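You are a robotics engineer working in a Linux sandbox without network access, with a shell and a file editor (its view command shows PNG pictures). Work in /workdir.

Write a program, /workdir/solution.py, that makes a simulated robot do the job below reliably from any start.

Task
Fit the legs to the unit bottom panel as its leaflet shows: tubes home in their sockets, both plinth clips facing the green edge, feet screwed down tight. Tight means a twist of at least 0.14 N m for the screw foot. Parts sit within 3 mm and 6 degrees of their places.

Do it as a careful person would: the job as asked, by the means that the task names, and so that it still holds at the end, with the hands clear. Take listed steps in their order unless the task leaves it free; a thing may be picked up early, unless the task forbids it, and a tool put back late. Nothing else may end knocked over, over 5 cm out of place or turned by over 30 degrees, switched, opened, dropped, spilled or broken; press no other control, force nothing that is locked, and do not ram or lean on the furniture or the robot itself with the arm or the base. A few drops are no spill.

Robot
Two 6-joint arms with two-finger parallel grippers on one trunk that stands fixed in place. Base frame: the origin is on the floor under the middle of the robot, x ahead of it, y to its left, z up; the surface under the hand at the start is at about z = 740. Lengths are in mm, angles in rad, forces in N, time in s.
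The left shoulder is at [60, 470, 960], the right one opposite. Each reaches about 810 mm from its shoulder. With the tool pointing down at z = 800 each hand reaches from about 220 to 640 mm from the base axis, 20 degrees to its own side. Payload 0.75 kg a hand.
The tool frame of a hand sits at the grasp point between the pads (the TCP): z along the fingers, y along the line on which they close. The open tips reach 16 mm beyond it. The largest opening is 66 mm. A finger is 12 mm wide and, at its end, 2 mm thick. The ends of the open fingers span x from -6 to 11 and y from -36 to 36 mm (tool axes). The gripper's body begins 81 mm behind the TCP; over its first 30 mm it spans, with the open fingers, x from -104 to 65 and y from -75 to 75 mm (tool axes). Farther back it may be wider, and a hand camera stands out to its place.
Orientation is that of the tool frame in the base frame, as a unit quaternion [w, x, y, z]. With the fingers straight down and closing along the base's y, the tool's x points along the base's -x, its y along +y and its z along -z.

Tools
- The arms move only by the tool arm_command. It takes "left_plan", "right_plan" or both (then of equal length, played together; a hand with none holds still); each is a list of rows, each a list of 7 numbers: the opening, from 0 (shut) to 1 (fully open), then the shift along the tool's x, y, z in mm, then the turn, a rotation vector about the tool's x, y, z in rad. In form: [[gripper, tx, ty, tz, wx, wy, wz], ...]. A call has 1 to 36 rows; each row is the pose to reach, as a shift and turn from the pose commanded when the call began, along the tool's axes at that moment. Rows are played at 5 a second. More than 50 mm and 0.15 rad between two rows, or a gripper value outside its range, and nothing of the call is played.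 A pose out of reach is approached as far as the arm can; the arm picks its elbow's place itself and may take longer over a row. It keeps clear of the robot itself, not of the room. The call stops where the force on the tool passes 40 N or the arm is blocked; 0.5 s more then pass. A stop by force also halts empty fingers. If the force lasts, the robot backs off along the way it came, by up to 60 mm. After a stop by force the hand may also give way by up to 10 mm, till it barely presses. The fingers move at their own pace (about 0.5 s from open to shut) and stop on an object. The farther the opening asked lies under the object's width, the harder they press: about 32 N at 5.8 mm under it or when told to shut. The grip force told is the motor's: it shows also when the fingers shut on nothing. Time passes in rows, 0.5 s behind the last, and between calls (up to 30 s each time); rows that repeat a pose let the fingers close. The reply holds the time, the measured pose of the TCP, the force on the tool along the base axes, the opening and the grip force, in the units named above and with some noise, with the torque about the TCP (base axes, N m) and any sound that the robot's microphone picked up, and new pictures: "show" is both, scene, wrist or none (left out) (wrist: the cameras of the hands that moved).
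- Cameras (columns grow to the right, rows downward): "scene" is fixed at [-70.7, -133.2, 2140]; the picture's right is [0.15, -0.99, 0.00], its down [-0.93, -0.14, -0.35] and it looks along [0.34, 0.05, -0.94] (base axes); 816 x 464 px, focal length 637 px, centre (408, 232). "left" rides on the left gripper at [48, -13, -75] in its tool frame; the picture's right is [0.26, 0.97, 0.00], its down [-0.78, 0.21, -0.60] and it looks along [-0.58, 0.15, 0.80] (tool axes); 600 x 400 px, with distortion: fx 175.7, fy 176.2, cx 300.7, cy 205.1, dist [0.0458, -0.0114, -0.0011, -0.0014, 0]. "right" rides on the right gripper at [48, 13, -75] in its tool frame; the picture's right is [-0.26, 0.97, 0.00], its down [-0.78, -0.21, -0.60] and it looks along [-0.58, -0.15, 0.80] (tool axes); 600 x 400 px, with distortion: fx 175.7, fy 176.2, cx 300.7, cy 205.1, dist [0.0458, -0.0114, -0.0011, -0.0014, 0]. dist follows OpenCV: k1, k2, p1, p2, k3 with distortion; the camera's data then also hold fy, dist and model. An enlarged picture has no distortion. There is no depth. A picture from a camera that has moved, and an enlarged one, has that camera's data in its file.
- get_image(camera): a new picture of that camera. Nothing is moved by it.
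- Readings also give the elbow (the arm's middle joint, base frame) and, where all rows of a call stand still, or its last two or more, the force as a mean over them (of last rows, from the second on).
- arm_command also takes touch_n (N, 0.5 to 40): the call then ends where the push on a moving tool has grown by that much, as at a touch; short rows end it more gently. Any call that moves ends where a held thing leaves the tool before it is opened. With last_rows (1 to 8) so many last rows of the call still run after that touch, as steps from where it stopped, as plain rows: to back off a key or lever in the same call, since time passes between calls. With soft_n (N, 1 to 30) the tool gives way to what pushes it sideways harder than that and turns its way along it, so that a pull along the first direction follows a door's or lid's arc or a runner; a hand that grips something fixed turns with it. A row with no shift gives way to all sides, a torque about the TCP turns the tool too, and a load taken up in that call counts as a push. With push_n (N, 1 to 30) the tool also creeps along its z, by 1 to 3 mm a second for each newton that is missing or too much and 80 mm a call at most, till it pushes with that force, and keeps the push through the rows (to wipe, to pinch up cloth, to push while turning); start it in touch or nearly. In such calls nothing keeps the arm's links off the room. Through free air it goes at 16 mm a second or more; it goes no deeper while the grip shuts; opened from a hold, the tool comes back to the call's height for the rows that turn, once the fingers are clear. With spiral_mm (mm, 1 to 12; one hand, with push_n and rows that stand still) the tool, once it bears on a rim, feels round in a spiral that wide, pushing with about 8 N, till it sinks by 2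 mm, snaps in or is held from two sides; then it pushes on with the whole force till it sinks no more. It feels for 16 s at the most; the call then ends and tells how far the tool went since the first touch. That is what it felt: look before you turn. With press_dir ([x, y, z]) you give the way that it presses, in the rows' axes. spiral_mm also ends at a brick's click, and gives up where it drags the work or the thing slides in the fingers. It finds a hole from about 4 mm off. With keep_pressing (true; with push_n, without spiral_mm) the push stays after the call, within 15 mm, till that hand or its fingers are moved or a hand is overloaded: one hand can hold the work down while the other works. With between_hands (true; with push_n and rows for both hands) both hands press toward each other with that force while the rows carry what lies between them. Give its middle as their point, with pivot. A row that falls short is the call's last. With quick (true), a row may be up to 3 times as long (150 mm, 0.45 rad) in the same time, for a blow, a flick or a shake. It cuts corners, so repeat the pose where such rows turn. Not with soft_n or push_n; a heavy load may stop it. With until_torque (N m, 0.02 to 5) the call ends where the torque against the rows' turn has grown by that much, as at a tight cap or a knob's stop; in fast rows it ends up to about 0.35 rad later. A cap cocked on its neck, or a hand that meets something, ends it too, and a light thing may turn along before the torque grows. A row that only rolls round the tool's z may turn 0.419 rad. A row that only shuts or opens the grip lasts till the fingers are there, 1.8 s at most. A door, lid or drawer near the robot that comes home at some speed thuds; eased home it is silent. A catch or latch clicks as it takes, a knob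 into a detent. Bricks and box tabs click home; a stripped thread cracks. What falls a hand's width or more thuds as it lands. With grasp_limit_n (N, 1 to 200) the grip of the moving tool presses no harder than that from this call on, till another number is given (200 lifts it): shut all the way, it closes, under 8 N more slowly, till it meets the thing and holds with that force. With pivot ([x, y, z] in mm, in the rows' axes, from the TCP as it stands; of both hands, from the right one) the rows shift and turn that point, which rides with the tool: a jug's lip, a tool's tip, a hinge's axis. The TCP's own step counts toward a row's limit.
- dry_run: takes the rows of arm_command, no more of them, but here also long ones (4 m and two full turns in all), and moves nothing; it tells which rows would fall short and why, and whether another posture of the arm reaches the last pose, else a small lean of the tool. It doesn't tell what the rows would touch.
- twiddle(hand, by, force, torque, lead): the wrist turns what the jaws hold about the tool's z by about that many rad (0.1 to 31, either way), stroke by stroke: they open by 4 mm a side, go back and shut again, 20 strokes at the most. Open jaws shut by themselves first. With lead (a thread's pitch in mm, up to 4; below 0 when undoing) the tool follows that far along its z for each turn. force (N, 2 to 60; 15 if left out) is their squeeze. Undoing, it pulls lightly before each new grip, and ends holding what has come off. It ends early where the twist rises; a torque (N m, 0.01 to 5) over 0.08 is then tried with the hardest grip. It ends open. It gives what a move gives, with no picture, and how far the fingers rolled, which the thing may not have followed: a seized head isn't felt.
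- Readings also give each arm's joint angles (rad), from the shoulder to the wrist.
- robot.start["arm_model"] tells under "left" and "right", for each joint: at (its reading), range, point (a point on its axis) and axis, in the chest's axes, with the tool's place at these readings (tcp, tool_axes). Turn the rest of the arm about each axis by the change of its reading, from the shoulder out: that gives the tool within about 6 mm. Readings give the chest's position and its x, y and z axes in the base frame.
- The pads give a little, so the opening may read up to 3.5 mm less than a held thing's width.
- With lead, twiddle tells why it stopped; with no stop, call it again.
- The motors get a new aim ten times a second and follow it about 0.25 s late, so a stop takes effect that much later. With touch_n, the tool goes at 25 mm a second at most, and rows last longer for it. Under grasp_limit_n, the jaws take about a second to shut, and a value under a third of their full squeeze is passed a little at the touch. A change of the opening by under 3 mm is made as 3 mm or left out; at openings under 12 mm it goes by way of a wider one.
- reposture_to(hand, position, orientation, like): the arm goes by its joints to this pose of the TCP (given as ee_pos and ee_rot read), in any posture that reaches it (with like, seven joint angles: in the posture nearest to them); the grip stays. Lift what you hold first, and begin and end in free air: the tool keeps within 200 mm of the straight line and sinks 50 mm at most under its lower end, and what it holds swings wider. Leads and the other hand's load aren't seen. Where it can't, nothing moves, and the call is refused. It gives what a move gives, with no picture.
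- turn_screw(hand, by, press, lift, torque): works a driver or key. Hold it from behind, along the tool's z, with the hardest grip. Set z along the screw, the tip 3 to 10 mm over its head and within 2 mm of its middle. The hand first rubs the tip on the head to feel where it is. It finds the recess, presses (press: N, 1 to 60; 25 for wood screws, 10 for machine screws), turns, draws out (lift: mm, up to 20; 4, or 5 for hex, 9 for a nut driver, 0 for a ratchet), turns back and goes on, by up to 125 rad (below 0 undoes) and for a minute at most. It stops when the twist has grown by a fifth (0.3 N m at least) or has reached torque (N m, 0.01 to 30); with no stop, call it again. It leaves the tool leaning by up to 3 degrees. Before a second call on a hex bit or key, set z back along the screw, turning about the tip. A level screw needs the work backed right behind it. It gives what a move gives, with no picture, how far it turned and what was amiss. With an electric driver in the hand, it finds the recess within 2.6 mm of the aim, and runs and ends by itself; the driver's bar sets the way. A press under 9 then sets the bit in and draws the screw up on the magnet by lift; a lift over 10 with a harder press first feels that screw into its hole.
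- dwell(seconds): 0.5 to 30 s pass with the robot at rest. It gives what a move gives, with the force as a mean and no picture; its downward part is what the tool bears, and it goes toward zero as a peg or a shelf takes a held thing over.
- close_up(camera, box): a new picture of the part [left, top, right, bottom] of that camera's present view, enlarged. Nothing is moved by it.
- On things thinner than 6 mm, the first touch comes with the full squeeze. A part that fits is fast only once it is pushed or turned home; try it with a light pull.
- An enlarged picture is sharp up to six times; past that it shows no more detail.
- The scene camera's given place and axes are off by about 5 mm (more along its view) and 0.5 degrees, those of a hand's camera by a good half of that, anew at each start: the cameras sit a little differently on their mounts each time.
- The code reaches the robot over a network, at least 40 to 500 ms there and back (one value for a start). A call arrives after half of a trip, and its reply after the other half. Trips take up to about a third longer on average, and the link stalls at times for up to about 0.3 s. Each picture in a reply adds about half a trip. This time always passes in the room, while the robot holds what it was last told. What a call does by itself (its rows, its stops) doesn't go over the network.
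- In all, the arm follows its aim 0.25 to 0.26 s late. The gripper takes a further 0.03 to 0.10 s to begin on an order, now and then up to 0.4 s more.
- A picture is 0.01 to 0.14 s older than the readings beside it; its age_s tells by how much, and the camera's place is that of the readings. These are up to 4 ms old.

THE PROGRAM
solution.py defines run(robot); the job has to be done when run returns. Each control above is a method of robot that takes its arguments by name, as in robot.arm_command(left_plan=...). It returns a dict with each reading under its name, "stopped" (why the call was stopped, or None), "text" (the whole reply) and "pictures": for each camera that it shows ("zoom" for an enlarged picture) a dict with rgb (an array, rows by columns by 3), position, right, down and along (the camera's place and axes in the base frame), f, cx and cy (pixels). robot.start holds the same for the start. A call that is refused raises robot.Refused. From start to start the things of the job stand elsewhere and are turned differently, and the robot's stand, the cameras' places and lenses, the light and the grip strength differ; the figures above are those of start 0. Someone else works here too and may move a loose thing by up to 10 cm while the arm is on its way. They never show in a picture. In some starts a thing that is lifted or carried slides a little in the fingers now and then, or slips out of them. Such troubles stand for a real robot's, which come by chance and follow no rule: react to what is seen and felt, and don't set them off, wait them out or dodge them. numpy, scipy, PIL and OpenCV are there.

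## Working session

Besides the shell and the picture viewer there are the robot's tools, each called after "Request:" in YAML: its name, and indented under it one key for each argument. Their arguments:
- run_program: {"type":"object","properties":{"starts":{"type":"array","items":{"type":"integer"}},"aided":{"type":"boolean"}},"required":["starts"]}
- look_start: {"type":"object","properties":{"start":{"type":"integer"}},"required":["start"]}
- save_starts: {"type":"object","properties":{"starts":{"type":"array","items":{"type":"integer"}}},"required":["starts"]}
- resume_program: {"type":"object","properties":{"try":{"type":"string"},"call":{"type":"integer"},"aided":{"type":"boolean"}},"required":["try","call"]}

Start 0 reads:
time_s: 0.0
left_ee_pos: [323.0, 143.5, 998.4]
left_ee_rot: [-0.007, 0.002, 1.0, 0.008]
left_force: [-0.6, -0.9, -0.3]
left_wrist_torque: [0.06, -0.03, -0.01]
left_opening: 66.0
left_finger_force: 0.0
left_joint angles: [0.892, 0.23, 0.0, 1.477, 0.002, 1.456, 0.887]
left_elbow: [139.0, 372.1, 1239.0]
right_ee_pos: [319.6, -151.1, 1015.5]
right_ee_rot: [-0.007, -0.002, 1.0, -0.009]
right_force: [-0.5, 0.6, 0.6]
right_wrist_torque: [-0.02, 0.0, 0.01]
right_opening: 66.0
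right_finger_force: 0.1
right_joint angles: [0.888, 0.197, 0.0, 1.466, 0.0, 1.501, 0.883]
right_elbow: [134.0, -378.9, 1242.9]
chest position: [-0.0, -0.1, 960.0]
chest axes: [[1.0, 0.0, 0.0], [0.0, 1.0, 0.0], [0.0, 0.0, 1.0]]
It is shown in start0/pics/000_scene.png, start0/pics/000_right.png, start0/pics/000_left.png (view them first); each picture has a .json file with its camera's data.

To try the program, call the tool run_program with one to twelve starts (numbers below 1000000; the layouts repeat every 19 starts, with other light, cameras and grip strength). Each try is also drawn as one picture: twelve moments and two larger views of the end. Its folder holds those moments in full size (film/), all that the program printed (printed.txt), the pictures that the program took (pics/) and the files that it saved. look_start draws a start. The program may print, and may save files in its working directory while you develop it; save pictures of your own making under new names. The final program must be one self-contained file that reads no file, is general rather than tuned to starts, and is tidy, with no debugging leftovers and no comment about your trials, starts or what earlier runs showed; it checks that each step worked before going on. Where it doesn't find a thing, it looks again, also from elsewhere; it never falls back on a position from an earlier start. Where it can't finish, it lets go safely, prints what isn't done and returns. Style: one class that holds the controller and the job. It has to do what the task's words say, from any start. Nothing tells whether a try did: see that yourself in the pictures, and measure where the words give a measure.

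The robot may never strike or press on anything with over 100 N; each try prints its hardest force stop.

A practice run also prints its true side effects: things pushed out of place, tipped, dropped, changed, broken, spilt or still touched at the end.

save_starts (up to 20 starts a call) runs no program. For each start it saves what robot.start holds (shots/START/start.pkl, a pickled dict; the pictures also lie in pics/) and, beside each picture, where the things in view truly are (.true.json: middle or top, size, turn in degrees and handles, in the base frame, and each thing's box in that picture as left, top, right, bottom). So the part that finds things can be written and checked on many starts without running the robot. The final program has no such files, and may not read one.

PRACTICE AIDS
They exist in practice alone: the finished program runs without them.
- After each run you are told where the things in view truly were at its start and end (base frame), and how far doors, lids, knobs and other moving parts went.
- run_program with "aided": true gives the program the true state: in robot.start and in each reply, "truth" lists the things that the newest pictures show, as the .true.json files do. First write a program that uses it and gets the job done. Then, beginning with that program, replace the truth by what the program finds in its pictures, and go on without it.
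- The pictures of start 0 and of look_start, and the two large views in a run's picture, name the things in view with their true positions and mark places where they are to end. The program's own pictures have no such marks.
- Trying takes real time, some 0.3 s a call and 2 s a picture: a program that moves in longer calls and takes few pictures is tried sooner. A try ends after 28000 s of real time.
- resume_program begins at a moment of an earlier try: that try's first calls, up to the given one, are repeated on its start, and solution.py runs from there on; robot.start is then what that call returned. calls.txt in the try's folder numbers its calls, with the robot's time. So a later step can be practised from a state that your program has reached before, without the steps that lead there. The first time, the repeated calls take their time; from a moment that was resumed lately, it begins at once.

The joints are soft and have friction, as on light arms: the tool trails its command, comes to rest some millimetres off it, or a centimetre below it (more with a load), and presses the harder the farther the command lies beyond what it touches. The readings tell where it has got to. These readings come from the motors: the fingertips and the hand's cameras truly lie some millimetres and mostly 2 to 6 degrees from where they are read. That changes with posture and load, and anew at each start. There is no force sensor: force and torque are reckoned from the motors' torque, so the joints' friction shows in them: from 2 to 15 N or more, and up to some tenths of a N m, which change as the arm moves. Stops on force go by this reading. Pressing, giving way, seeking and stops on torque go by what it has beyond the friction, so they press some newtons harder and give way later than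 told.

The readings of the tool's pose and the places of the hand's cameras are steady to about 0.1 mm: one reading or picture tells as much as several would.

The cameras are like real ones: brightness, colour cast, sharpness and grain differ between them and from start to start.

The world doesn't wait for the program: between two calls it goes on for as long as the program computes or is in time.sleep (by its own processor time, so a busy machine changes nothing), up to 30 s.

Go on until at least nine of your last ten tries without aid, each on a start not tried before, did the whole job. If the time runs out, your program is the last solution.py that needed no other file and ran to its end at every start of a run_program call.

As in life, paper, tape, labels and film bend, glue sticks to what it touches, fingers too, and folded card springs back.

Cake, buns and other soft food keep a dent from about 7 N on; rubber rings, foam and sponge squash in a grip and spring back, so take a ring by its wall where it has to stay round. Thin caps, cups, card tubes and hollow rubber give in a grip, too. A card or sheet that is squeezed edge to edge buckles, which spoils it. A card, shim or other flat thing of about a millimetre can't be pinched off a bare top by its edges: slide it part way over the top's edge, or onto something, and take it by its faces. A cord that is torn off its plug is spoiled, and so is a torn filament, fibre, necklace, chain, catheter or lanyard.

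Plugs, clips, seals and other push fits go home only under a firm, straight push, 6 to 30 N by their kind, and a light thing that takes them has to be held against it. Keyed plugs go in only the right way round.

```bash
cd /workdir; ls -laR . | head -50; cat start0/pics/*.json; nproc; free -g; python3 -c "import cv2, numpy, scipy; print(cv2.__version__, numpy.__version__, scipy.__version__)"
```

```text
.:
total 16
drwxr-xr-x  4 agent agent 4096 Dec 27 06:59 .
drwxr-xr-x 22 root  root  4096 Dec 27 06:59 ..
drwxr-xr-x  2 agent agent 4096 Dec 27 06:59 pics
drwxr-xr-x  3 agent agent 4096 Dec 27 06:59 start0

./pics:
total 8
drwxr-xr-x 2 agent agent 4096 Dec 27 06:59 .
drwxr-xr-x 4 agent agent 4096 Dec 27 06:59 ..

./start0:
total 12
drwxr-xr-x 3 agent agent 4096 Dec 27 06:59 .
drwxr-xr-x 4 agent agent 4096 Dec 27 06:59 ..
drwxr-xr-x 2 agent agent 4096 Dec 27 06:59 pics

./start0/pics:
total 1292
drwxr-xr-x 2 agent agent   4096 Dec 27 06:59 .
drwxr-xr-x 3 agent agent   4096 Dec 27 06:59 ..
-rw-r--r-- 1 agent agent    276 Jan  1  1970 000_left.json
-rw-r--r-- 1 agent agent 394546 Jan  1  1970 000_left.png
-rw-r--r-- 1 agent agent    278 Jan  1  1970 000_right.json
-rw-r--r-- 1 agent agent 346371 Jan  1  1970 000_right.png
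-rw-r--r-- 1 agent agent    196 Jan  1  1970 000_scene.json
-rw-r--r-- 1 agent agent 557001 Jan  1  1970 000_scene.png
{"position": [276.4, 128.0, 1072.1], "right": [-0.2533, 0.9672, 0.0195], "down": [0.7852, 0.1938, 0.5882], "along": [0.5651, 0.1643, -0.8084], "f": 175.7, "cx": 300.7, "cy": 205.1, "fy": 176.2, "dist": [0.0458, -0.0114, -0.0011, -0.0014, 0], "model": "radial", "age_s": 0.136}{"position": [272.7, -137.6, 1091.1], "right": [0.2518, 0.9676, -0.0189], "down": [0.7853, -0.1929, 0.5883], "along": [0.5656, -0.163, -0.8084], "f": 175.7, "cx": 300.7, "cy": 205.1, "fy": 176.2, "dist": [0.0458, -0.0114, -0.0011, -0.0014, 0], "model": "radial", "age_s": 0.108}{"position": [-70.7, -133.2, 2140.0], "right": [0.1484, -0.9889, 0.0], "down": [-0.9277, -0.1392, -0.3465], "along": [0.3427, 0.0514, -0.938], "f": 637.4, "cx": 408.0, "cy": 232.0, "age_s": 0.125}2
               total        used        free      shared  buff/cache   available
Mem:               3           0           3           0           0           3
Swap:              0           0           0
4.12.0 2.3.5 1.16.1
```

View /workdir/start0/pics/000_scene.png

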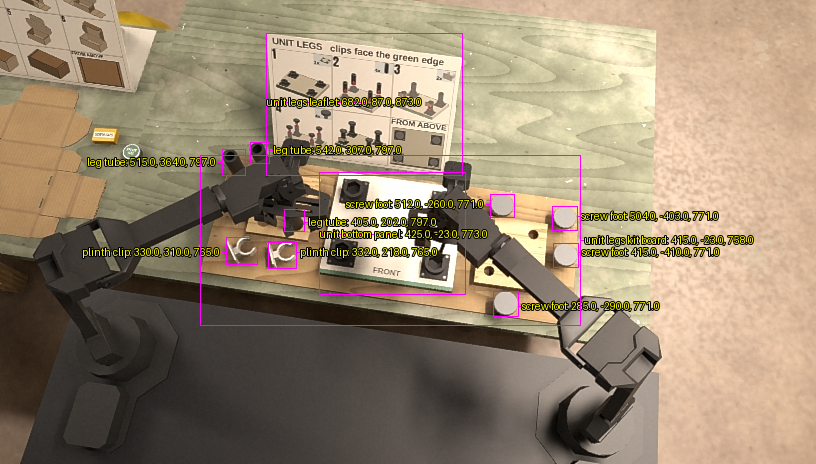

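View /workdir/start0/pics/000_right.png

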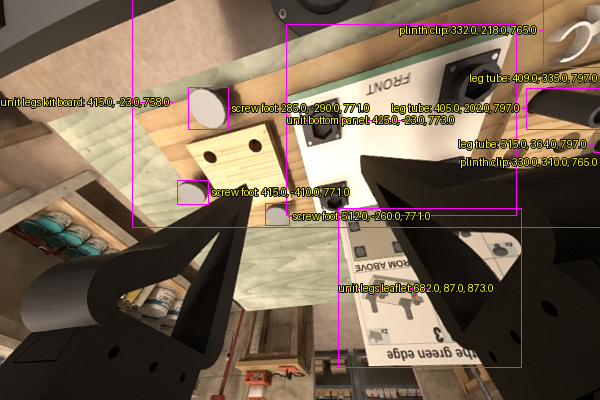

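View /workdir/start0/pics/000_left.png

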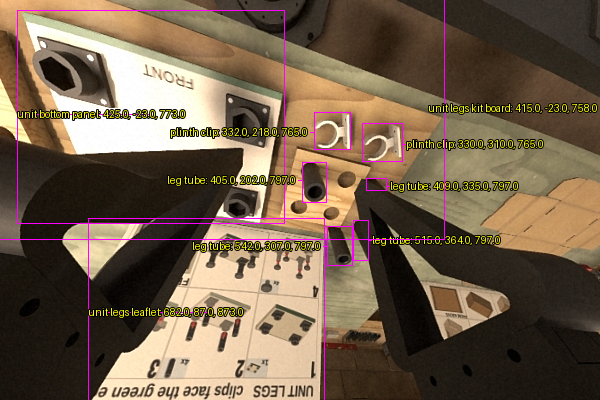

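Request:
save_starts:
  starts: [0,1,2,3,4,5,6,7,8,9,10,11,12,13,14,15,16,17,18]

```text
shots/0: start.pkl, pics/000_scene.true.json, pics/000_right.true.json, pics/000_left.true.json
shots/1: start.pkl, pics/000_scene.true.json, pics/000_right.true.json, pics/000_left.true.json
shots/2: start.pkl, pics/000_scene.true.json, pics/000_right.true.json, pics/000_left.true.json
shots/3: start.pkl, pics/000_scene.true.json, pics/000_right.true.json, pics/000_left.true.json
shots/4: start.pkl, pics/000_scene.true.json, pics/000_right.true.json, pics/000_left.true.json
shots/5: start.pkl, pics/000_scene.true.json, pics/000_right.true.json, pics/000_left.true.json
shots/6: start.pkl, pics/000_scene.true.json, pics/000_right.true.json, pics/000_left.true.json
shots/7: start.pkl, pics/000_scene.true.json, pics/000_right.true.json, pics/000_left.true.json
shots/8: start.pkl, pics/000_scene.true.json, pics/000_right.true.json, pics/000_left.true.json
shots/9: start.pkl, pics/000_scene.true.json, pics/000_right.true.json, pics/000_left.true.json
shots/10: start.pkl, pics/000_scene.true.json, pics/000_right.true.json, pics/000_left.true.json
shots/11: start.pkl, pics/000_scene.true.json, pics/000_right.true.json, pics/000_left.true.json
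shots/12: start.pkl, pics/000_scene.true.json, pics/000_right.true.json, pics/000_left.true.json
shots/13: start.pkl, pics/000_scene.true.json, pics/000_right.true.json, pics/000_left.true.json
shots/14: start.pkl, pics/000_scene.true.json, pics/000_right.true.json, pics/000_left.true.json
shots/15: start.pkl, pics/000_scene.true.json, pics/000_right.true.json, pics/000_left.true.json
shots/16: start.pkl, pics/000_scene.true.json, pics/000_right.true.json, pics/000_left.true.json
shots/17: start.pkl, pics/000_scene.true.json, pics/000_right.true.json, pics/000_left.true.json
shots/18: start.pkl, pics/000_scene.true.json, pics/000_right.true.json, pics/000_left.true.json
```

Request:
look_start:
  start: 1

```text
time_s: 0.0
left_ee_pos: [343.8, 352.9, 1053.1]
left_ee_rot: [-0.009, 0.0, 1.0, 0.004]
left_force: [-0.2, 0.3, 0.0]
left_wrist_torque: [0.02, 0.03, -0.02]
left_opening: 66.1
left_finger_force: 0.1
left_joint angles: [0.391, -0.159, 0.0, 1.773, 0.0, 1.548, 0.391]
left_elbow: [70.0, 466.0, 1266.1]
right_ee_pos: [350.5, 3.5, 960.4]
right_ee_rot: [-0.007, -0.004, 1.0, -0.01]
right_force: [0.5, 1.0, 0.3]
right_wrist_torque: [-0.04, 0.02, -0.01]
right_opening: 66.1
right_finger_force: 0.1
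right_joint angles: [1.019, 0.846, 0.0, 0.571, 0.002, 1.751, 1.011]
right_elbow: [197.9, -245.0, 1114.1]
chest position: [0.0, -0.1, 960.0]
chest axes: [[1.0, 0.0, 0.0], [0.0, 1.0, 0.0], [0.0, 0.0, 1.0]]
pictures: runs/002_start1/pics/000_scene.png, runs/002_start1/pics/000_right.png, runs/002_start1/pics/000_left.png
```

```bash
cd /workdir; ls -R shots/0 runs; cat shots/0/pics/000_scene.true.json; python3 -c "
import pickle
s=pickle.load(open('shots/0/start.pkl','rb'))
for k,v in s.items():
    if k=='pictures':
        for c,p in v.items(): print(c,{a:(b.shape if a=='rgb' else b) for a,b in p.items()})
    else: print(k,repr(v))
"
```

```text
runs:
002_start1

runs/002_start1:
pics

runs/002_start1/pics:
000_left.json
000_left.png
000_right.json
000_right.png
000_scene.json
000_scene.png

shots/0:
pics
start.pkl

shots/0/pics:
000_left.json
000_left.png
000_left.true.json
000_right.json
000_right.png
000_right.true.json
000_scene.json
000_scene.png
000_scene.true.json
{"time_s": 0.0, "things": [{"name": "unit bottom panel", "centre": [425.0, -23.0, 773.0], "size": [300.0, 251.0, 48.0], "yaw": -90.0, "tilt": 0, "foot_top_z": [749.0, 797.0], "box": [319, 172, 465, 294]}, {"name": "leg tube", "centre": [542.0, 307.0, 797.0], "size": [34.0, 34.0, 96.0], "yaw": 64.0, "tilt": 0, "foot_top_z": [749.0, 845.0], "box": [250, 142, 269, 163]}, {"name": "leg tube", "centre": [405.0, 202.0, 797.0], "size": [34.0, 34.0, 96.0], "yaw": -90.0, "tilt": 0, "foot_top_z": [749.0, 845.0], "box": [284, 209, 304, 231]}, {"name": "leg tube", "centre": [409.0, 335.0, 797.0], "size": [34.0, 34.0, 96.0], "yaw": -166.0, "tilt": 0, "foot_top_z": [749.0, 845.0]}, {"name": "leg tube", "centre": [515.0, 364.0, 797.0], "size": [34.0, 34.0, 96.0], "yaw": 95.0, "tilt": 0, "foot_top_z": [749.0, 845.0],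 "box": [222, 149, 245, 175]}, {"name": "plinth clip", "centre": [330.0, 310.0, 765.0], "size": [52.0, 50.0, 32.0], "yaw": -143.0, "tilt": 0, "foot_top_z": [749.0, 781.0], "box": [226, 237, 257, 264]}, {"name": "plinth clip", "centre": [332.0, 218.0, 765.0], "size": [52.0, 50.0, 32.0], "yaw": -155.0, "tilt": 0, "foot_top_z": [749.0, 781.0], "box": [268, 242, 296, 268]}, {"name": "screw foot", "centre": [285.0, -290.0, 771.0], "size": [52.0, 52.0, 44.0], "yaw": 4.0, "tilt": 0, "foot_top_z": [749.0, 793.0], "box": [493, 291, 518, 316]}, {"name": "screw foot", "centre": [415.0, -410.0, 771.0], "size": [52.0, 52.0, 44.0], "yaw": -111.0, "tilt": 0, "foot_top_z": [749.0, 793.0], "box": [553, 243, 578, 267]}, {"name": "screw foot", "centre": [512.0, -260.0, 771.0], "size": [52.0, 52.0, 44.0], "yaw": 7.0, "tilt": 0, "foot_top_z": [749.0, 793.0], "box": [490, 194, 514, 217]}, {"name": "screw foot", "centre": [504.0, -403.0, 771.0], "size": [52.0, 52.0, 44.0], "yaw": 79.0, "tilt": 0, "foot_top_z": [749.0, 793.0], "box": [552, 206, 577, 230]}, {"name": "unit legs kit board", "centre": [415.0, -23.0, 758.0], "size": [840.0, 300.0, 37.0], "yaw": -90.0, "tilt": 0, "foot_top_z": [740.0, 777.0], "box": [200, 155, 580, 325]}, {"name": "unit legs leaflet", "centre": [682.0, 87.0, 873.0], "size": [420.0, 193.0, 265.0], "yaw": -90.0, "tilt": 0, "foot_top_z": [740.0, 1005.0], "box": [266, 33, 462, 175]}]}stopped None
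text 'time_s: 0.0\nleft_ee_pos: [323.0, 143.5, 998.4]\nleft_ee_rot: [-0.007, 0.002, 1.0, 0.008]\nleft_force: [-0.6, -0.9, -0.3]\nleft_wrist_torque: [0.06, -0.03, -0.01]\nleft_opening: 66.0\nleft_finger_force: 0.0\nleft_joint angles: [0.892, 0.23, 0.0, 1.477, 0.002, 1.456, 0.887]\nleft_elbow: [139.0, 372.1, 1239.0]\nright_ee_pos: [319.6, -151.1, 1015.5]\nright_ee_rot: [-0.007, -0.002, 1.0, -0.009]\nright_force: [-0.5, 0.6, 0.6]\nright_wrist_torque: [-0.02, 0.0, 0.01]\nright_opening: 66.0\nright_finger_force: 0.1\nright_joint angles: [0.888, 0.197, 0.0, 1.466, 0.0, 1.501, 0.883]\nright_elbow: [134.0, -378.9, 1242.9]\nchest position: [-0.0, -0.1, 960.0]\nchest axes: [[1.0, 0.0, 0.0], [0.0, 1.0, 0.0], [0.0, 0.0, 1.0]]'
time_s 0.0
left_ee_pos [323.0, 143.5, 998.4]
left_ee_rot [-0.007, 0.002, 1.0, 0.008]
left_force [-0.6, -0.9, -0.3]
left_wrist_torque [0.06, -0.03, -0.01]
left_opening 66.0
left_finger_force 0.0
left_joint angles [0.892, 0.23, 0.0, 1.477, 0.002, 1.456, 0.887]
left_elbow [139.0, 372.1, 1239.0]
right_ee_pos [319.6, -151.1, 1015.5]
right_ee_rot [-0.007, -0.002, 1.0, -0.009]
right_force [-0.5, 0.6, 0.6]
right_wrist_torque [-0.02, 0.0, 0.01]
right_opening 66.0
right_finger_force 0.1
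right_joint angles [0.888, 0.197, 0.0, 1.466, 0.0, 1.501, 0.883]
right_elbow [134.0, -378.9, 1242.9]
chest position [-0.0, -0.1, 960.0]
chest axes [[1.0, 0.0, 0.0], [0.0, 1.0, 0.0], [0.0, 0.0, 1.0]]
scene {'position': array([ -70.7, -133.2, 2140. ]), 'right': array([ 0.1484, -0.9889,  0.    ]), 'down': array([-0.9277, -0.1392, -0.3465]), 'along': array([ 0.3427,  0.0514, -0.938 ]), 'f': 637.4, 'cx': 408.0, 'cy': 232.0, 'age_s': 0.125, 'rgb': (464, 816, 3)}
right {'position': array([ 272.7, -137.6, 1091.1]), 'right': array([ 0.2518,  0.9676, -0.0189]), 'down': array([ 0.7853, -0.1929,  0.5883]), 'along': array([ 0.5656, -0.163 , -0.8084]), 'f': 175.7, 'cx': 300.7, 'cy': 205.1, 'fy': 176.2, 'dist': array([ 0.0458, -0.0114, -0.0011, -0.0014,  0.    ]), 'model': 'radial', 'age_s': 0.108, 'rgb': (400, 600, 3)}
left {'position': array([ 276.4,  128. , 1072.1]), 'right': array([-0.2533,  0.9672,  0.0195]), 'down': array([0.7852, 0.1938, 0.5882]), 'along': array([ 0.5651,  0.1643, -0.8084]), 'f': 175.7, 'cx': 300.7, 'cy': 205.1, 'fy': 176.2, 'dist': array([ 0.0458, -0.0114, -0.0011, -0.0014,  0.    ]), 'model': 'radial', 'age_s': 0.136, 'rgb': (400, 600, 3)}
arm_model {'left': {'at': [0.89186, 0.22986, 0.0, 1.47637, 0.00209, 1.4563, 0.88733], 'range': [[-3.05433, 3.05433], [-1.81514, 1.22173], [0.0, 0.0], [0.03491, 3.10669], [-3.05433, 3.05433], [-1.8326, 2.19911], [-3.05433, 3.05433]], 'point': [[60.0, 470.0, -48.1], [60.0, 470.0, 0.0], [60.0, 470.0, 0.0], [139.4, 371.7, 278.5], [263.8, 217.5, 251.5], [326.0, 140.3, 238.0], [324.5, 141.9, 133.3]], 'axis': [[0.0, 0.0, -1.0], [0.7782, 0.628, 0.0], [0.0, 0.0, 0.0], [0.7782, 0.628, 0.0], [-0.6222, 0.7711, 0.1351], [0.778, 0.6282, -0.0021], [0.0149, -0.0151, 0.9998]], 'slides': [False, False, False, False, False, False, False], 'tcp':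 [323.1, 143.4, 38.3], 'tool_axes': [[-0.9999, 0.0034, 0.0141], [0.0036, 0.9999, 0.015], [-0.0141, 0.0151, -0.9998]]}, 'right': {'at': [0.88785, 0.19635, 0.0, 1.46608, 0.0007, 1.50151, 0.88349], 'range': [[-3.05433, 3.05433], [-1.81514, 1.22173], [0.0, 0.0], [0.03491, 3.10669], [-3.05433, 3.05433], [-1.8326, 2.19911], [-3.05433, 3.05433]], 'point': [[60.0, -470.0, -48.0], [60.0, -470.0, 0.0], [60.0, -470.0, 0.0], [133.8, -379.3, 282.6], [259.5, -224.8, 264.3], [322.3, -147.6, 255.2], [320.8, -149.3, 150.5]], 'axis': [[0.0, 0.0, 1.0], [-0.7757, 0.6311, 0.0], [0.0, 0.0, 0.0], [-0.7757, 0.6311, 0.0], [0.6285, 0.7724, -0.0915], [-0.7757, 0.6312, 0.0007], [-0.0146, -0.0169, -0.9998]], 'slides': [False, False, False, False, False, False, False], 'tcp': [319.5, -150.9, 55.5], 'tool_axes': [[-0.9999, -0.0033, 0.0139], [-0.0036, 0.9999, -0.0169], [-0.0138, -0.0169, -0.9998]]}}
```

View /workdir/runs/002_start1/pics/000_scene.png

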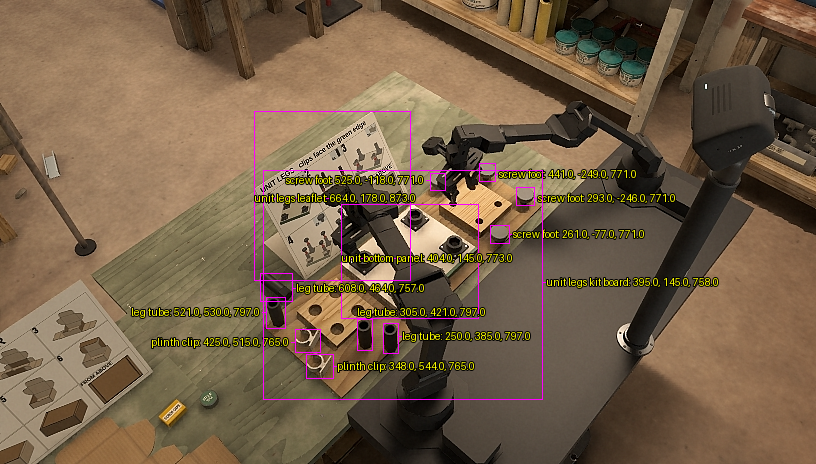

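```bash
cd /workdir; mkdir -p work; cat > work/survey.py <<'E'
import pickle, json, numpy as np, cv2
ims=[]
for s in range(19):
    st=pickle.load(open(f'shots/{s}/start.pkl','rb'))
    T=json.load(open(f'shots/{s}/pics/000_scene.true.json'))['things']
    p=st['pictures']['scene']
    print('==',s,'cam',p['position'],'f',p['f'],p['rgb'].shape,[k for k in p if k in('dist',)],'L',st['left_ee_pos'],'R',st['right_ee_pos'],'chest',st['chest position'], st['arm_model']['left']['point'][1], st['pictures']['left']['f'],st['pictures']['left']['rgb'].shape)
    for t in T: print('   ',t['name'],t['centre'],t['size'],t['yaw'],t['tilt'],t['foot_top_z'], '' if 'box' in t else 'nobox', [ (k,t[k]) for k in t if k not in ('name','centre','size','yaw','tilt','foot_top_z','box')] or '')
    im=cv2.resize(p['rgb'][:,:,::-1],(816,464)).copy()
    cv2.putText(im,str(s),(10,30),0,1,(0,255,255),2)
    ims.append(im)
ims.append(np.zeros_like(ims[0]))
for k in range(5):
    g=ims[4*k:4*k+4]
    cv2.imwrite(f'work/m{k}.png',np.vstack([np.hstack(g[:2]),np.hstack(g[2:])]))
E
python3 work/survey.py
```

```text
== 0 cam [ -70.7 -133.2 2140. ] f 637.4 (464, 816, 3) [] L [323.0, 143.5, 998.4] R [319.6, -151.1, 1015.5] chest [-0.0, -0.1, 960.0] [60.0, 470.0, 0.0] 175.7 (400, 600, 3)
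    unit bottom panel [425.0, -23.0, 773.0] [300.0, 251.0, 48.0] -90.0 0 [749.0, 797.0]  
    leg tube [542.0, 307.0, 797.0] [34.0, 34.0, 96.0] 64.0 0 [749.0, 845.0]  
    leg tube [405.0, 202.0, 797.0] [34.0, 34.0, 96.0] -90.0 0 [749.0, 845.0]  
    leg tube [409.0, 335.0, 797.0] [34.0, 34.0, 96.0] -166.0 0 [749.0, 845.0] nobox 
    leg tube [515.0, 364.0, 797.0] [34.0, 34.0, 96.0] 95.0 0 [749.0, 845.0]  
    plinth clip [330.0, 310.0, 765.0] [52.0, 50.0, 32.0] -143.0 0 [749.0, 781.0]  
    plinth clip [332.0, 218.0, 765.0] [52.0, 50.0, 32.0] -155.0 0 [749.0, 781.0]  
    screw foot [285.0, -290.0, 771.0] [52.0, 52.0, 44.0] 4.0 0 [749.0, 793.0]  
    screw foot [415.0, -410.0, 771.0] [52.0, 52.0, 44.0] -111.0 0 [749.0, 793.0]  
    screw foot [512.0, -260.0, 771.0] [52.0, 52.0, 44.0] 7.0 0 [749.0, 793.0]  
    screw foot [504.0, -403.0, 771.0] [52.0, 52.0, 44.0] 79.0 0 [749.0, 793.0]  
    unit legs kit board [415.0, -23.0, 758.0] [840.0, 300.0, 37.0] -90.0 0 [740.0, 777.0]  
    unit legs leaflet [682.0, 87.0, 873.0] [420.0, 193.0, 265.0] -90.0 0 [740.0, 1005.0]  
== 1 cam [-326.   928.5 2202.9] f 637.4 (464, 816, 3) [] L [343.8, 352.9, 1053.1] R [350.5, 3.5, 960.4] chest [0.0, -0.1, 960.0] [60.0, 470.0, 0.0] 175.7 (400, 600, 3)
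    unit bottom panel [404.0, 145.0, 773.0] [300.0, 251.0, 48.0] -90.0 0 [749.0, 797.0]  
    leg tube [305.0, 421.0, 797.0] [34.0, 34.0, 96.0] -87.0 0 [749.0, 845.0]  
    leg tube [521.0, 530.0, 797.0] [34.0, 34.0, 96.0] -126.0 0 [749.0, 845.0]  
    leg tube [250.0, 385.0, 797.0] [34.0, 34.0, 96.0] -99.0 0 [749.0, 845.0]  
    leg tube [608.0, 464.0, 757.0] [34.0, 34.0, 96.0] -88.0 90 [737.0, 777.0]  
    plinth clip [348.0, 544.0, 765.0] [52.0, 50.0, 32.0] -74.0 0 [749.0, 781.0]  
    plinth clip [425.0, 515.0, 765.0] [52.0, 50.0, 32.0] -69.0 0 [749.0, 781.0]  
    screw foot [293.0, -246.0, 771.0] [52.0, 52.0, 44.0] 113.0 0 [749.0, 793.0]  
    screw foot [441.0, -249.0, 771.0] [52.0, 52.0, 44.0] -174.0 0 [749.0, 793.0]  
    screw foot [261.0, -77.0, 771.0] [52.0, 52.0, 44.0] 11.0 0 [749.0, 793.0]  
    screw foot [525.0, -118.0, 771.0] [52.0, 52.0, 44.0] -78.0 0 [749.0, 793.0]  
    unit legs kit board [395.0, 145.0, 758.0] [840.0, 300.0, 37.0] -90.0 0 [740.0, 777.0]  
    unit legs leaflet [664.0, 178.0, 873.0] [420.0, 193.0, 265.0] -92.0 0 [740.0, 1005.0]  
== 2 cam [ -25.2  875.  1375.1] f 637.4 (464, 816, 3) [] L [394.2, 338.2, 985.0] R [351.0, 14.5, 960.6] chest [0.2, -0.1, 960.0] [60.0, 470.0, 0.0] 175.7 (400, 600, 3)
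    unit bottom panel [423.0, 142.0, 773.0] [300.0, 251.0, 48.0] -90.0 0 [749.0, 797.0]  
    leg tube [357.0, 519.0, 797.0] [34.0, 34.0, 96.0] -168.0 0 [749.0, 845.0]  
    leg tube [402.0, 366.0, 797.0] [34.0, 34.0, 96.0] -90.0 0 [749.0, 845.0]  
    leg tube [540.0, 460.0, 797.0] [34.0, 34.0, 96.0] -37.0 0 [749.0, 845.0]  
    leg tube [487.0, 367.0, 797.0] [34.0, 34.0, 96.0] -90.0 0 [749.0, 845.0]  
    plinth clip [519.0, 537.0, 765.0] [52.0, 50.0, 32.0] 42.0 0 [749.0, 781.0]  
    plinth clip [324.0, 451.0, 765.0] [52.0, 50.0, 32.0] -171.0 0 [749.0, 781.0]  
    screw foot [389.0, -269.0, 771.0] [52.0, 52.0, 44.0] 9.0 0 [749.0, 793.0]  
    screw foot [309.0, -129.0, 772.0] [52.0, 52.0, 44.0] -63.0 5 [747.0, 797.0]  
    screw foot [507.0, -175.0, 771.0] [52.0, 52.0, 44.0] 112.0 0 [749.0, 793.0]  
    screw foot [310.0, -257.0, 771.0] [52.0, 52.0, 44.0] 103.0 0 [749.0, 793.0]  
    unit legs kit board [414.0, 142.0, 758.0] [840.0, 300.0, 37.0] -90.0 0 [740.0, 777.0]  
    unit legs leaflet [702.0, 185.0, 873.0] [420.0, 193.0, 265.0] -96.0 0 [740.0, 1005.0]  
== 3 cam [-202.4 -601.5 1937.5] f 637.4 (464, 816, 3) [] L [329.8, 128.1, 1040.2] R [263.9, -117.3, 1070.9] chest [0.1, -0.2, 960.0] [60.0, 470.0, 0.0] 175.7 (400, 600, 3)
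    unit bottom panel [430.0, -5.0, 773.0] [300.0, 251.0, 48.0] -91.0 0 [749.0, 797.0]  
    leg tube [293.0, 369.0, 797.0] [34.0, 34.0, 96.0] 106.0 0 [749.0, 845.0]  
    leg tube [413.0, 220.0, 797.0] [34.0, 34.0, 96.0] -91.0 0 [749.0, 845.0]  
    leg tube [356.0, 291.0, 797.0] [34.0, 34.0, 96.0] -138.0 0 [749.0, 845.0]  
    plinth clip [371.0, 391.0, 765.0] [52.0, 50.0, 32.0] 99.0 0 [749.0, 781.0]  
    plinth clip [287.0, 197.0, 765.0] [52.0, 50.0, 32.0] 74.0 0 [749.0, 781.0]  
    screw foot [320.0, -401.0, 771.0] [52.0, 52.0, 44.0] -82.0 0 [749.0, 793.0]  
    screw foot [533.0, -232.0, 771.0] [52.0, 52.0, 44.0] -110.0 0 [749.0, 793.0]  
    screw foot [392.0, -362.0, 772.0] [52.0, 52.0, 44.0] 100.0 6 [747.0, 797.0]  
    screw foot [528.0, -362.0, 771.0] [52.0, 52.0, 44.0] -113.0 0 [749.0, 793.0]  
    unit legs kit board [421.0, -5.0, 758.0] [840.0, 300.0, 37.0] -91.0 0 [740.0, 777.0]  
    unit legs leaflet [699.0, 7.0, 873.0] [420.0, 193.0, 265.0] -90.0 0 [740.0, 1005.0]  
== 4 cam [-478.6 -804.6 2070.2] f 637.4 (464, 816, 3) [] L [334.7, 250.2, 1060.4] R [276.9, -82.0, 1082.6] chest [0.2, -0.1, 960.0] [60.0, 470.0, 0.0] 175.7 (400, 600, 3)
    unit bottom panel [380.0, 24.0, 773.0] [300.0, 251.0, 48.0] 87.0 0 [749.0, 797.0]  
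    leg tube [437.0, 220.0, 797.0] [34.0, 34.0, 96.0] 93.0 0 [749.0, 845.0]  
    leg tube [511.0, 246.0, 797.0] [34.0, 34.0, 96.0] -120.0 0 [749.0, 845.0]  
    leg tube [522.0, 362.0, 797.0] [34.0, 34.0, 96.0] 76.0 0 [749.0, 845.0]  
    leg tube [249.0, 375.0, 797.0] [34.0, 34.0, 96.0] 128.0 0 [749.0, 845.0]  
    plinth clip [428.0, 429.0, 765.0] [52.0, 50.0, 32.0] 141.0 0 [749.0, 781.0]  
    plinth clip [295.0, 305.0, 765.0] [52.0, 50.0, 32.0] -74.0 0 [749.0, 781.0]  
    screw foot [316.0, -173.0, 773.0] [52.0, 52.0, 44.0] -91.0 0 [751.0, 795.0]  
    screw foot [301.0, -315.0, 771.0] [52.0, 52.0, 44.0] -108.0 0 [749.0, 793.0]  
    screw foot [500.0, -254.0, 771.0] [52.0, 52.0, 44.0] -115.0 0 [749.0, 793.0]  
    screw foot [390.0, -306.0, 772.0] [52.0, 52.0, 44.0] -177.0 5 [748.0, 796.0]  
    unit legs kit board [380.0, 51.0, 758.0] [840.0, 300.0, 37.0] -91.0 0 [740.0, 777.0]  
== 5 cam [-214.1  577.7 1450.8] f 609.7 (464, 816, 3) [] L [446.5, 308.5, 1008.9] R [334.9, -110.5, 1025.3] chest [0.1, 0.0, 960.1] [60.0, 470.0, 0.0] 175.7 (400, 600, 3)
    unit bottom panel [354.0, 45.0, 773.0] [300.0, 251.0, 48.0] -90.0 0 [749.0, 797.0]  
    leg tube [228.0, 424.0, 797.0] [34.0, 34.0, 96.0] -163.0 0 [749.0, 845.0]  
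    leg tube [586.0, 299.0, 757.0] [34.0, 34.0, 96.0] -93.0 90 [735.0, 779.0]  
    leg tube [291.0, 419.0, 797.0] [34.0, 34.0, 96.0] 118.0 0 [749.0, 845.0]  
    leg tube [420.0, 270.0, 797.0] [34.0, 34.0, 96.0] -90.0 0 [749.0, 845.0]  
    plinth clip [260.0, 313.0, 765.0] [52.0, 50.0, 32.0] 8.0 0 [749.0, 781.0]  
    plinth clip [399.0, 417.0, 765.0] [52.0, 50.0, 32.0] -16.0 0 [749.0, 781.0]  
    screw foot [482.0, -214.0, 771.0] [52.0, 52.0, 44.0] -166.0 0 [749.0, 793.0]  
    screw foot [250.0, -315.0, 772.0] [52.0, 52.0, 44.0] -95.0 5 [747.0, 796.0]  
    screw foot [285.0, -179.0, 773.0] [52.0, 52.0, 44.0] 58.0 0 [751.0, 795.0]  
    screw foot [399.0, -362.0, 771.0] [52.0, 52.0, 44.0] -61.0 0 [749.0, 793.0]  
    unit legs kit board [345.0, 45.0, 758.0] [840.0, 300.0, 37.0] -90.0 0 [740.0, 777.0]  
    unit legs leaflet [641.0, 58.0, 873.0] [420.0, 193.0, 265.0] -88.0 0 [740.0, 1005.0]  
== 6 cam [ 191.2  -71.3 1798.6] f 603.7 (464, 816, 3) [] L [377.5, 238.5, 1058.6] R [328.5, -128.8, 989.1] chest [-0.0, 0.1, 959.9] [60.0, 470.0, 0.0] 175.7 (400, 600, 3)
    unit bottom panel [498.0, 26.0, 773.0] [300.0, 251.0, 48.0] -90.0 0 [749.0, 797.0]  
    leg tube [562.0, 250.0, 797.0] [34.0, 34.0, 96.0] -117.0 0 [749.0, 845.0]  
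    leg tube [616.0, 332.0, 797.0] [34.0, 34.0, 96.0] 82.0 0 [749.0, 845.0]  
    leg tube [440.0, 407.0, 797.0] [34.0, 34.0, 96.0] 162.0 0 [749.0, 845.0]  
    leg tube [343.0, 404.0, 797.0] [34.0, 34.0, 96.0] -102.0 0 [749.0, 845.0]  
    plinth clip [354.0, 336.0, 765.0] [52.0, 50.0, 32.0] -149.0 0 [749.0, 781.0]  
    plinth clip [384.0, 246.0, 765.0] [52.0, 50.0, 32.0] -90.0 0 [749.0, 781.0]  
    screw foot [594.0, -269.0, 771.0] [52.0, 52.0, 44.0] 121.0 0 [749.0, 793.0]  
    screw foot [443.0, -378.0, 771.0] [52.0, 52.0, 44.0] 5.0 0 [749.0, 793.0]  
    screw foot [593.0, -183.0, 771.0] [52.0, 52.0, 44.0] 90.0 0 [749.0, 793.0]  
    screw foot [355.0, -345.0, 771.0] [52.0, 52.0, 44.0] -12.0 0 [749.0, 793.0]  
    unit legs kit board [489.0, 26.0, 758.0] [840.0, 300.0, 37.0] -90.0 0 [740.0, 777.0]  
== 7 cam [ 247.7  270.  1941. ] f 499.0 (464, 816, 3) [] L [307.7, 734.3, 1018.9] R [333.0, -117.0, 1023.1] chest [0.2, -0.1, 959.9] [60.0, 470.0, 0.0] 175.7 (400, 600, 3)
    unit bottom panel [492.0, 32.0, 773.0] [300.0, 251.0, 48.0] -91.0 0 [749.0, 797.0]  
    leg tube [544.0, 429.0, 797.0] [34.0, 34.0, 96.0] 92.0 0 [749.0, 845.0]  
    leg tube [714.0, 309.0, 757.0] [34.0, 34.0, 96.0] 91.0 90 [738.0, 776.0]  
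    leg tube [714.0, 363.0, 757.0] [34.0, 34.0, 96.0] 79.0 90 [739.0, 775.0]  
    leg tube [563.0, 255.0, 797.0] [34.0, 34.0, 96.0] -91.0 0 [749.0, 845.0]  
    plinth clip [375.0, 437.0, 765.0] [52.0, 50.0, 32.0] 37.0 0 [749.0, 781.0]  
    plinth clip [356.0, 272.0, 765.0] [52.0, 50.0, 32.0] 31.0 0 [749.0, 781.0]  
    screw foot [610.0, -252.0, 771.0] [52.0, 52.0, 44.0] -45.0 0 [749.0, 793.0]  
    screw foot [384.0, -324.0, 772.0] [52.0, 52.0, 44.0] -33.0 5 [746.0, 797.0] nobox 
    screw foot [517.0, -194.0, 773.0] [52.0, 52.0, 44.0] -91.0 0 [751.0, 795.0]  
    screw foot [536.0, -335.0, 771.0] [52.0, 52.0, 44.0] -102.0 1 [748.0, 794.0]  Traceback (most recent call last):
  File "/workdir/work/survey.py", line 8, in <module>
    for t in T: print('   ',t['name'],t['centre'],t['size'],t['yaw'],t['tilt'],t['foot_top_z'], '' if 'box' in t else 'nobox', [ (k,t[k]) for k in t if k not in ('name','centre','size','yaw','tilt','foot_top_z','box')] or '')
                                                  ~^^^^^^^^
KeyError: 'size'
```

```bash
cd /workdir; cat > work/survey.py <<'E'
import pickle, json, numpy as np, cv2
ims=[]
for s in range(19):
    st=pickle.load(open(f'shots/{s}/start.pkl','rb'))
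    T=json.load(open(f'shots/{s}/pics/000_scene.true.json'))['things']
    p=st['pictures']['scene']
    if s>=7:
      print('==',s,'cam',p['position'],'f',p['f'],'L',st['left_ee_pos'],'R',st['right_ee_pos'])
      o={}
      for t in T: o.setdefault(t['name'],[]).append(f"{[int(x) for x in t.get('centre',[])]} y{t.get('yaw')} t{t.get('tilt')}"+('' if 'size' in t else str(t)))
      for k,v in o.items(): print('   ',k,'; '.join(v))
    im=cv2.resize(p['rgb'][:,:,::-1],(816,464)).copy()
    cv2.putText(im,str(s),(10,30),0,1,(0,255,255),2)
    ims.append(im)
ims.append(np.zeros_like(ims[0]))
for k in range(5):
    g=ims[4*k:4*k+4]
    cv2.imwrite(f'work/m{k}.png',np.vstack([np.hstack(g[:2]),np.hstack(g[2:])]))
E
python3 work/survey.py
```

```text
== 7 cam [ 247.7  270.  1941. ] f 499.0 L [307.7, 734.3, 1018.9] R [333.0, -117.0, 1023.1]
    unit bottom panel [492, 32, 773] y-91.0 t0
    leg tube [544, 429, 797] y92.0 t0; [714, 309, 757] y91.0 t90; [714, 363, 757] y79.0 t90; [563, 255, 797] y-91.0 t0
    plinth clip [375, 437, 765] y37.0 t0; [356, 272, 765] y31.0 t0
    screw foot [610, -252, 771] y-45.0 t0; [384, -324, 772] y-33.0 t5; [517, -194, 773] y-91.0 t0; [536, -335, 771] y-102.0 t1
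    brown mailer right front ear [367, 835, 741] yNone tNone{'name': 'brown mailer right front ear', 'centre': [367.0, 835.0, 741.0], 'handles': [[371.0, 816.0, 741.0]], 'moves': 'turns', 'axis': [-1.0, 0.0, 0.0], 'pivot': [365.0, 860.0, 741.0], 'now': -0.0, 'shut_open': [90.0, 0.0]}
    brown mailer right inner wall [453, 759, 741] yNone tNone{'name': 'brown mailer right inner wall', 'centre': [453.0, 759.0, 741.0], 'handles': [[453.0, 737.0, 741.0]], 'moves': 'turns', 'axis': [-1.0, 0.0, 0.0], 'pivot': [453.0, 789.0, 741.0], 'now': 0.0, 'shut_open': [90.0, 0.0]}
    brown mailer right wall top [453, 792, 741] yNone tNone{'name': 'brown mailer right wall top', 'centre': [453.0, 792.0, 741.0], 'moves': 'turns', 'axis': [-1.0, 0.0, 0.0], 'pivot': [453.0, 796.0, 741.0], 'now': 0.0, 'shut_open': [90.0, 0.0]}
    brown mailer right outer wall [453, 826, 741] yNone tNone{'name': 'brown mailer right outer wall', 'centre': [453.0, 826.0, 741.0], 'moves': 'turns', 'axis': [-1.0, 0.0, 0.0], 'pivot': [453.0, 857.0, 741.0], 'now': -0.0, 'shut_open': [90.0, 0.0]}
    unit legs kit board [483, 32, 758] y-91.0 t0
== 8 cam [ -33.5   95.8 2107.8] f 637.4 L [314.7, 160.8, 1081.9] R [342.3, -79.7, 962.4]
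    unit bottom panel [440, 6, 773] y-89.0 t0
    leg tube [326, 392, 797] y166.0 t0; [561, 375, 797] y-64.0 t0; [653, 325, 757] y-83.0 t90; [466, 376, 797] y-15.0 t0
    plinth clip [306, 304, 765] y58.0 t0; [340, 215, 765] y-68.0 t0
    screw foot [549, -225, 771] y-173.0 t0; [436, -372, 771] y50.0 t0; [534, -341, 771] y165.0 t0; [299, -330, 771] y74.0 t0
    unit legs kit board [430, 6, 758] y-89.0 t0
    unit legs leaflet [733, -45, 873] y-86.0 t0
== 9 cam [ 140.    79.9 1828.3] f 517.6 L [322.6, 145.7, 1039.8] R [327.5, -130.4, 1023.3]
    unit bottom panel [490, 17, 773] y-89.0 t0
    leg tube [363, 339, 797] y-173.0 t0; [587, 382, 797] y-108.0 t0; [451, 404, 797] y-35.0 t0; [699, 275, 757] y-81.0 t90
    plinth clip [375, 425, 765] y-10.0 t0; [342, 225, 765] y19.0 t0
    screw foot [378, -269, 771] y77.0 t3; [610, -352, 771] y154.0 t0; [489, -368, 771] y90.0 t0; [572, -262, 772] y-117.0 t5
    unit legs kit board [481, 17, 758] y-89.0 t0
== 10 cam [  90.6    5.9 2167. ] f 637.4 L [320.6, 149.2, 1041.6] R [392.7, -137.1, 962.6]
    unit bottom panel [496, -43, 773] y-91.0 t0
    leg tube [389, 252, 797] y13.0 t0; [349, 166, 797] y-85.0 t0; [520, 334, 797] y-35.0 t0; [450, 357, 797] y-89.0 t0
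    plinth clip [382, 368, 765] y-33.0 t0; [600, 317, 765] y160.0 t0
    screw foot [352, -403, 771] y179.0 t0; [350, -270, 771] y-108.0 t0; [453, -437, 771] y-161.0 t0; [606, -358, 771] y63.0 t0
    unit legs kit board [487, -43, 758] y-91.0 t0
    unit legs leaflet [775, -131, 873] y-86.0 t0
== 11 cam [-1.8000e+00 -1.2930e+02  2.1617e+03] f 637.4 L [324.7, 141.5, 1035.2] R [262.5, -122.3, 1074.8]
    unit bottom panel [499, -36, 773] y-91.0 t0
    leg tube [535, 326, 797] y102.0 t0; [641, 289, 797] y65.0 t0; [358, 365, 797] y-64.0 t0; [427, 372, 797] y-116.0 t0
    plinth clip [365, 292, 765] y-178.0 t0; [376, 175, 765] y22.0 t0
    screw foot [369, -277, 771] y68.0 t0; [355, -362, 771] y58.0 t0; [572, -247, 772] y8.0 t5; [589, -410, 771] y-120.0 t0
    unit legs kit board [490, -36, 758] y-91.0 t0
== 12 cam [ 145.6   66.8 1825.8] f 518.6 L [326.9, 134.5, 1024.0] R [364.4, -203.8, 1007.4]
    unit bottom panel [404, -55, 773] y-90.0 t0
    leg tube [531, 291, 797] y161.0 t0; [286, 151, 797] y50.0 t0; [616, 233, 757] y-72.0 t90; [301, 236, 797] y-36.0 t0
    plinth clip [263, 340, 765] y123.0 t0; [451, 350, 765] y-101.0 t0
    screw foot [335, -280, 773] y-90.0 t0; [349, -411, 772] y159.0 t3; [435, -280, 773] y-90.0 t0; [534, -345, 771] y163.0 t0
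    unit legs kit board [395, -55, 758] y-90.0 t0
    unit legs leaflet [696, -2, 873] y-87.0 t0
== 13 cam [  11.   131.9 1814.2] f 504.9 L [366.1, 372.8, 1051.7] R [284.8, 30.7, 985.4]
    unit bottom panel [397, 113, 773] y-91.0 t0
    leg tube [271, 507, 797] y-65.0 t0; [254, 344, 797] y34.0 t0; [388, 494, 797] y89.0 t0; [452, 480, 797] y-2.0 t0
    plinth clip [582, 402, 765] y94.0 t90; [312, 427, 765] y149.0 t0
    screw foot [371, -278, 771] y163.0 t0; [259, -260, 771] y20.0 t0; [503, -139, 771] y65.0 t0; [274, -144, 771] y-45.0 t2
    unit legs kit board [387, 113, 758] y-91.0 t0
    unit legs leaflet [679, 32, 873] y-90.0 t0
== 14 cam [  62.4  -82.2 1824.4] f 637.4 L [326.0, 320.2, 1044.6] R [350.7, -24.6, 1000.0]
    unit bottom panel [371, 75, 773] y1.0 t0
    leg tube [358, 243, 797] y49.0 t0; [508, 377, 797] y162.0 t0; [375, 438, 797] y-67.0 t0; [294, 398, 797] y79.0 t0
    plinth clip [278, 316, 765] y-128.0 t0; [277, 472, 765] y138.0 t0
    screw foot [502, -245, 771] y-29.0 t0; [419, -324, 771] y164.0 t0; [281, -263, 772] y53.0 t5; [488, -141, 771] y-16.0 t0
    unit legs kit board [372, 85, 758] y-88.0 t0
    unit legs leaflet [666, 189, 873] y-89.0 t0
== 15 cam [ 255.6  -18.8 1833. ] f 581.5 L [352.5, 224.7, 1059.2] R [348.4, -41.3, 984.1]
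    unit bottom panel [483, 99, 773] y-89.0 t0
    leg tube [555, 470, 797] y82.0 t0; [599, 285, 797] y-176.0 t0; [475, 469, 797] y127.0 t0; [546, 325, 797] y-89.0 t0
    plinth clip [363, 495, 765] y115.0 t0; [347, 354, 765] y-113.0 t0
    screw foot [347, -232, 771] y-13.0 t0; [472, -291, 771] y155.0 t0; [568, -97, 771] y81.0 t0; [559, -216, 773] y-5.0 t2
    unit legs kit board [474, 99, 758] y-89.0 t0
== 16 cam [  89.4 -575.  1967.9] f 637.4 L [379.2, 307.4, 1034.4] R [348.0, -50.8, 1003.4]
    unit bottom panel [492, 84, 773] y-91.0 t0
    leg tube [409, 369, 797] y123.0 t0; [475, 309, 797] y-91.0 t0; [362, 459, 797] y-115.0 t0; [435, 435, 797] y148.0 t0
    plinth clip [549, 477, 765] y62.0 t0; [380, 306, 765] y-91.0 t0
    screw foot [420, -140, 773] y-91.0 t0; [346, -159, 771] y55.0 t0; [595, -232, 771] y-146.0 t0; [349, -301, 771] y-72.0 t0
    unit legs kit board [483, 84, 758] y-91.0 t0
== 17 cam [ 302.9  269.7 1879.5] f 425.5 L [318.6, 153.0, 1026.7] R [392.5, -139.8, 963.0]
    unit bottom panel [495, 48, 773] y-89.0 t0
    leg tube [620, 375, 797] y58.0 t0; [336, 234, 797] y-25.0 t0; [547, 406, 797] y-40.0 t0; [411, 238, 797] y130.0 t0
    plinth clip [365, 314, 765] y-44.0 t0; [358, 443, 765] y11.0 t0
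    screw foot [376, -201, 771] y-44.0 t0; [568, -316, 771] y171.0 t0; [584, -235, 771] y-4.0 t0; [397, -346, 771] y86.0 t0
    unit legs kit board [485, 48, 758] y-89.0 t0
    unit legs leaflet [799, -20, 873] y-103.0 t0
== 18 cam [ 208.9  -46.5 1802.8] f 420.0 L [459.0, 358.6, 1005.9] R [350.7, -9.4, 961.2]
    unit bottom panel [486, 97, 773] y-91.0 t0
    leg tube [609, 281, 797] y14.0 t0; [373, 456, 797] y62.0 t0; [562, 455, 797] y67.0 t0; [453, 460, 797] y-16.0 t0
    plinth clip [625, 439, 765] y-173.0 t0; [352, 379, 765] y-146.0 t0
    screw foot [411, -126, 773] y-91.0 t0; [336, -225, 771] y148.0 t0; [511, -128, 773] y-91.0 t0; [588, -168, 771] y-56.0 t0
    unit legs kit board [477, 98, 758] y-91.0 t0
    unit legs leaflet [761, -40, 873] y-92.0 t0
    wax tin [580, 685, 749] y-90.0 t0
```

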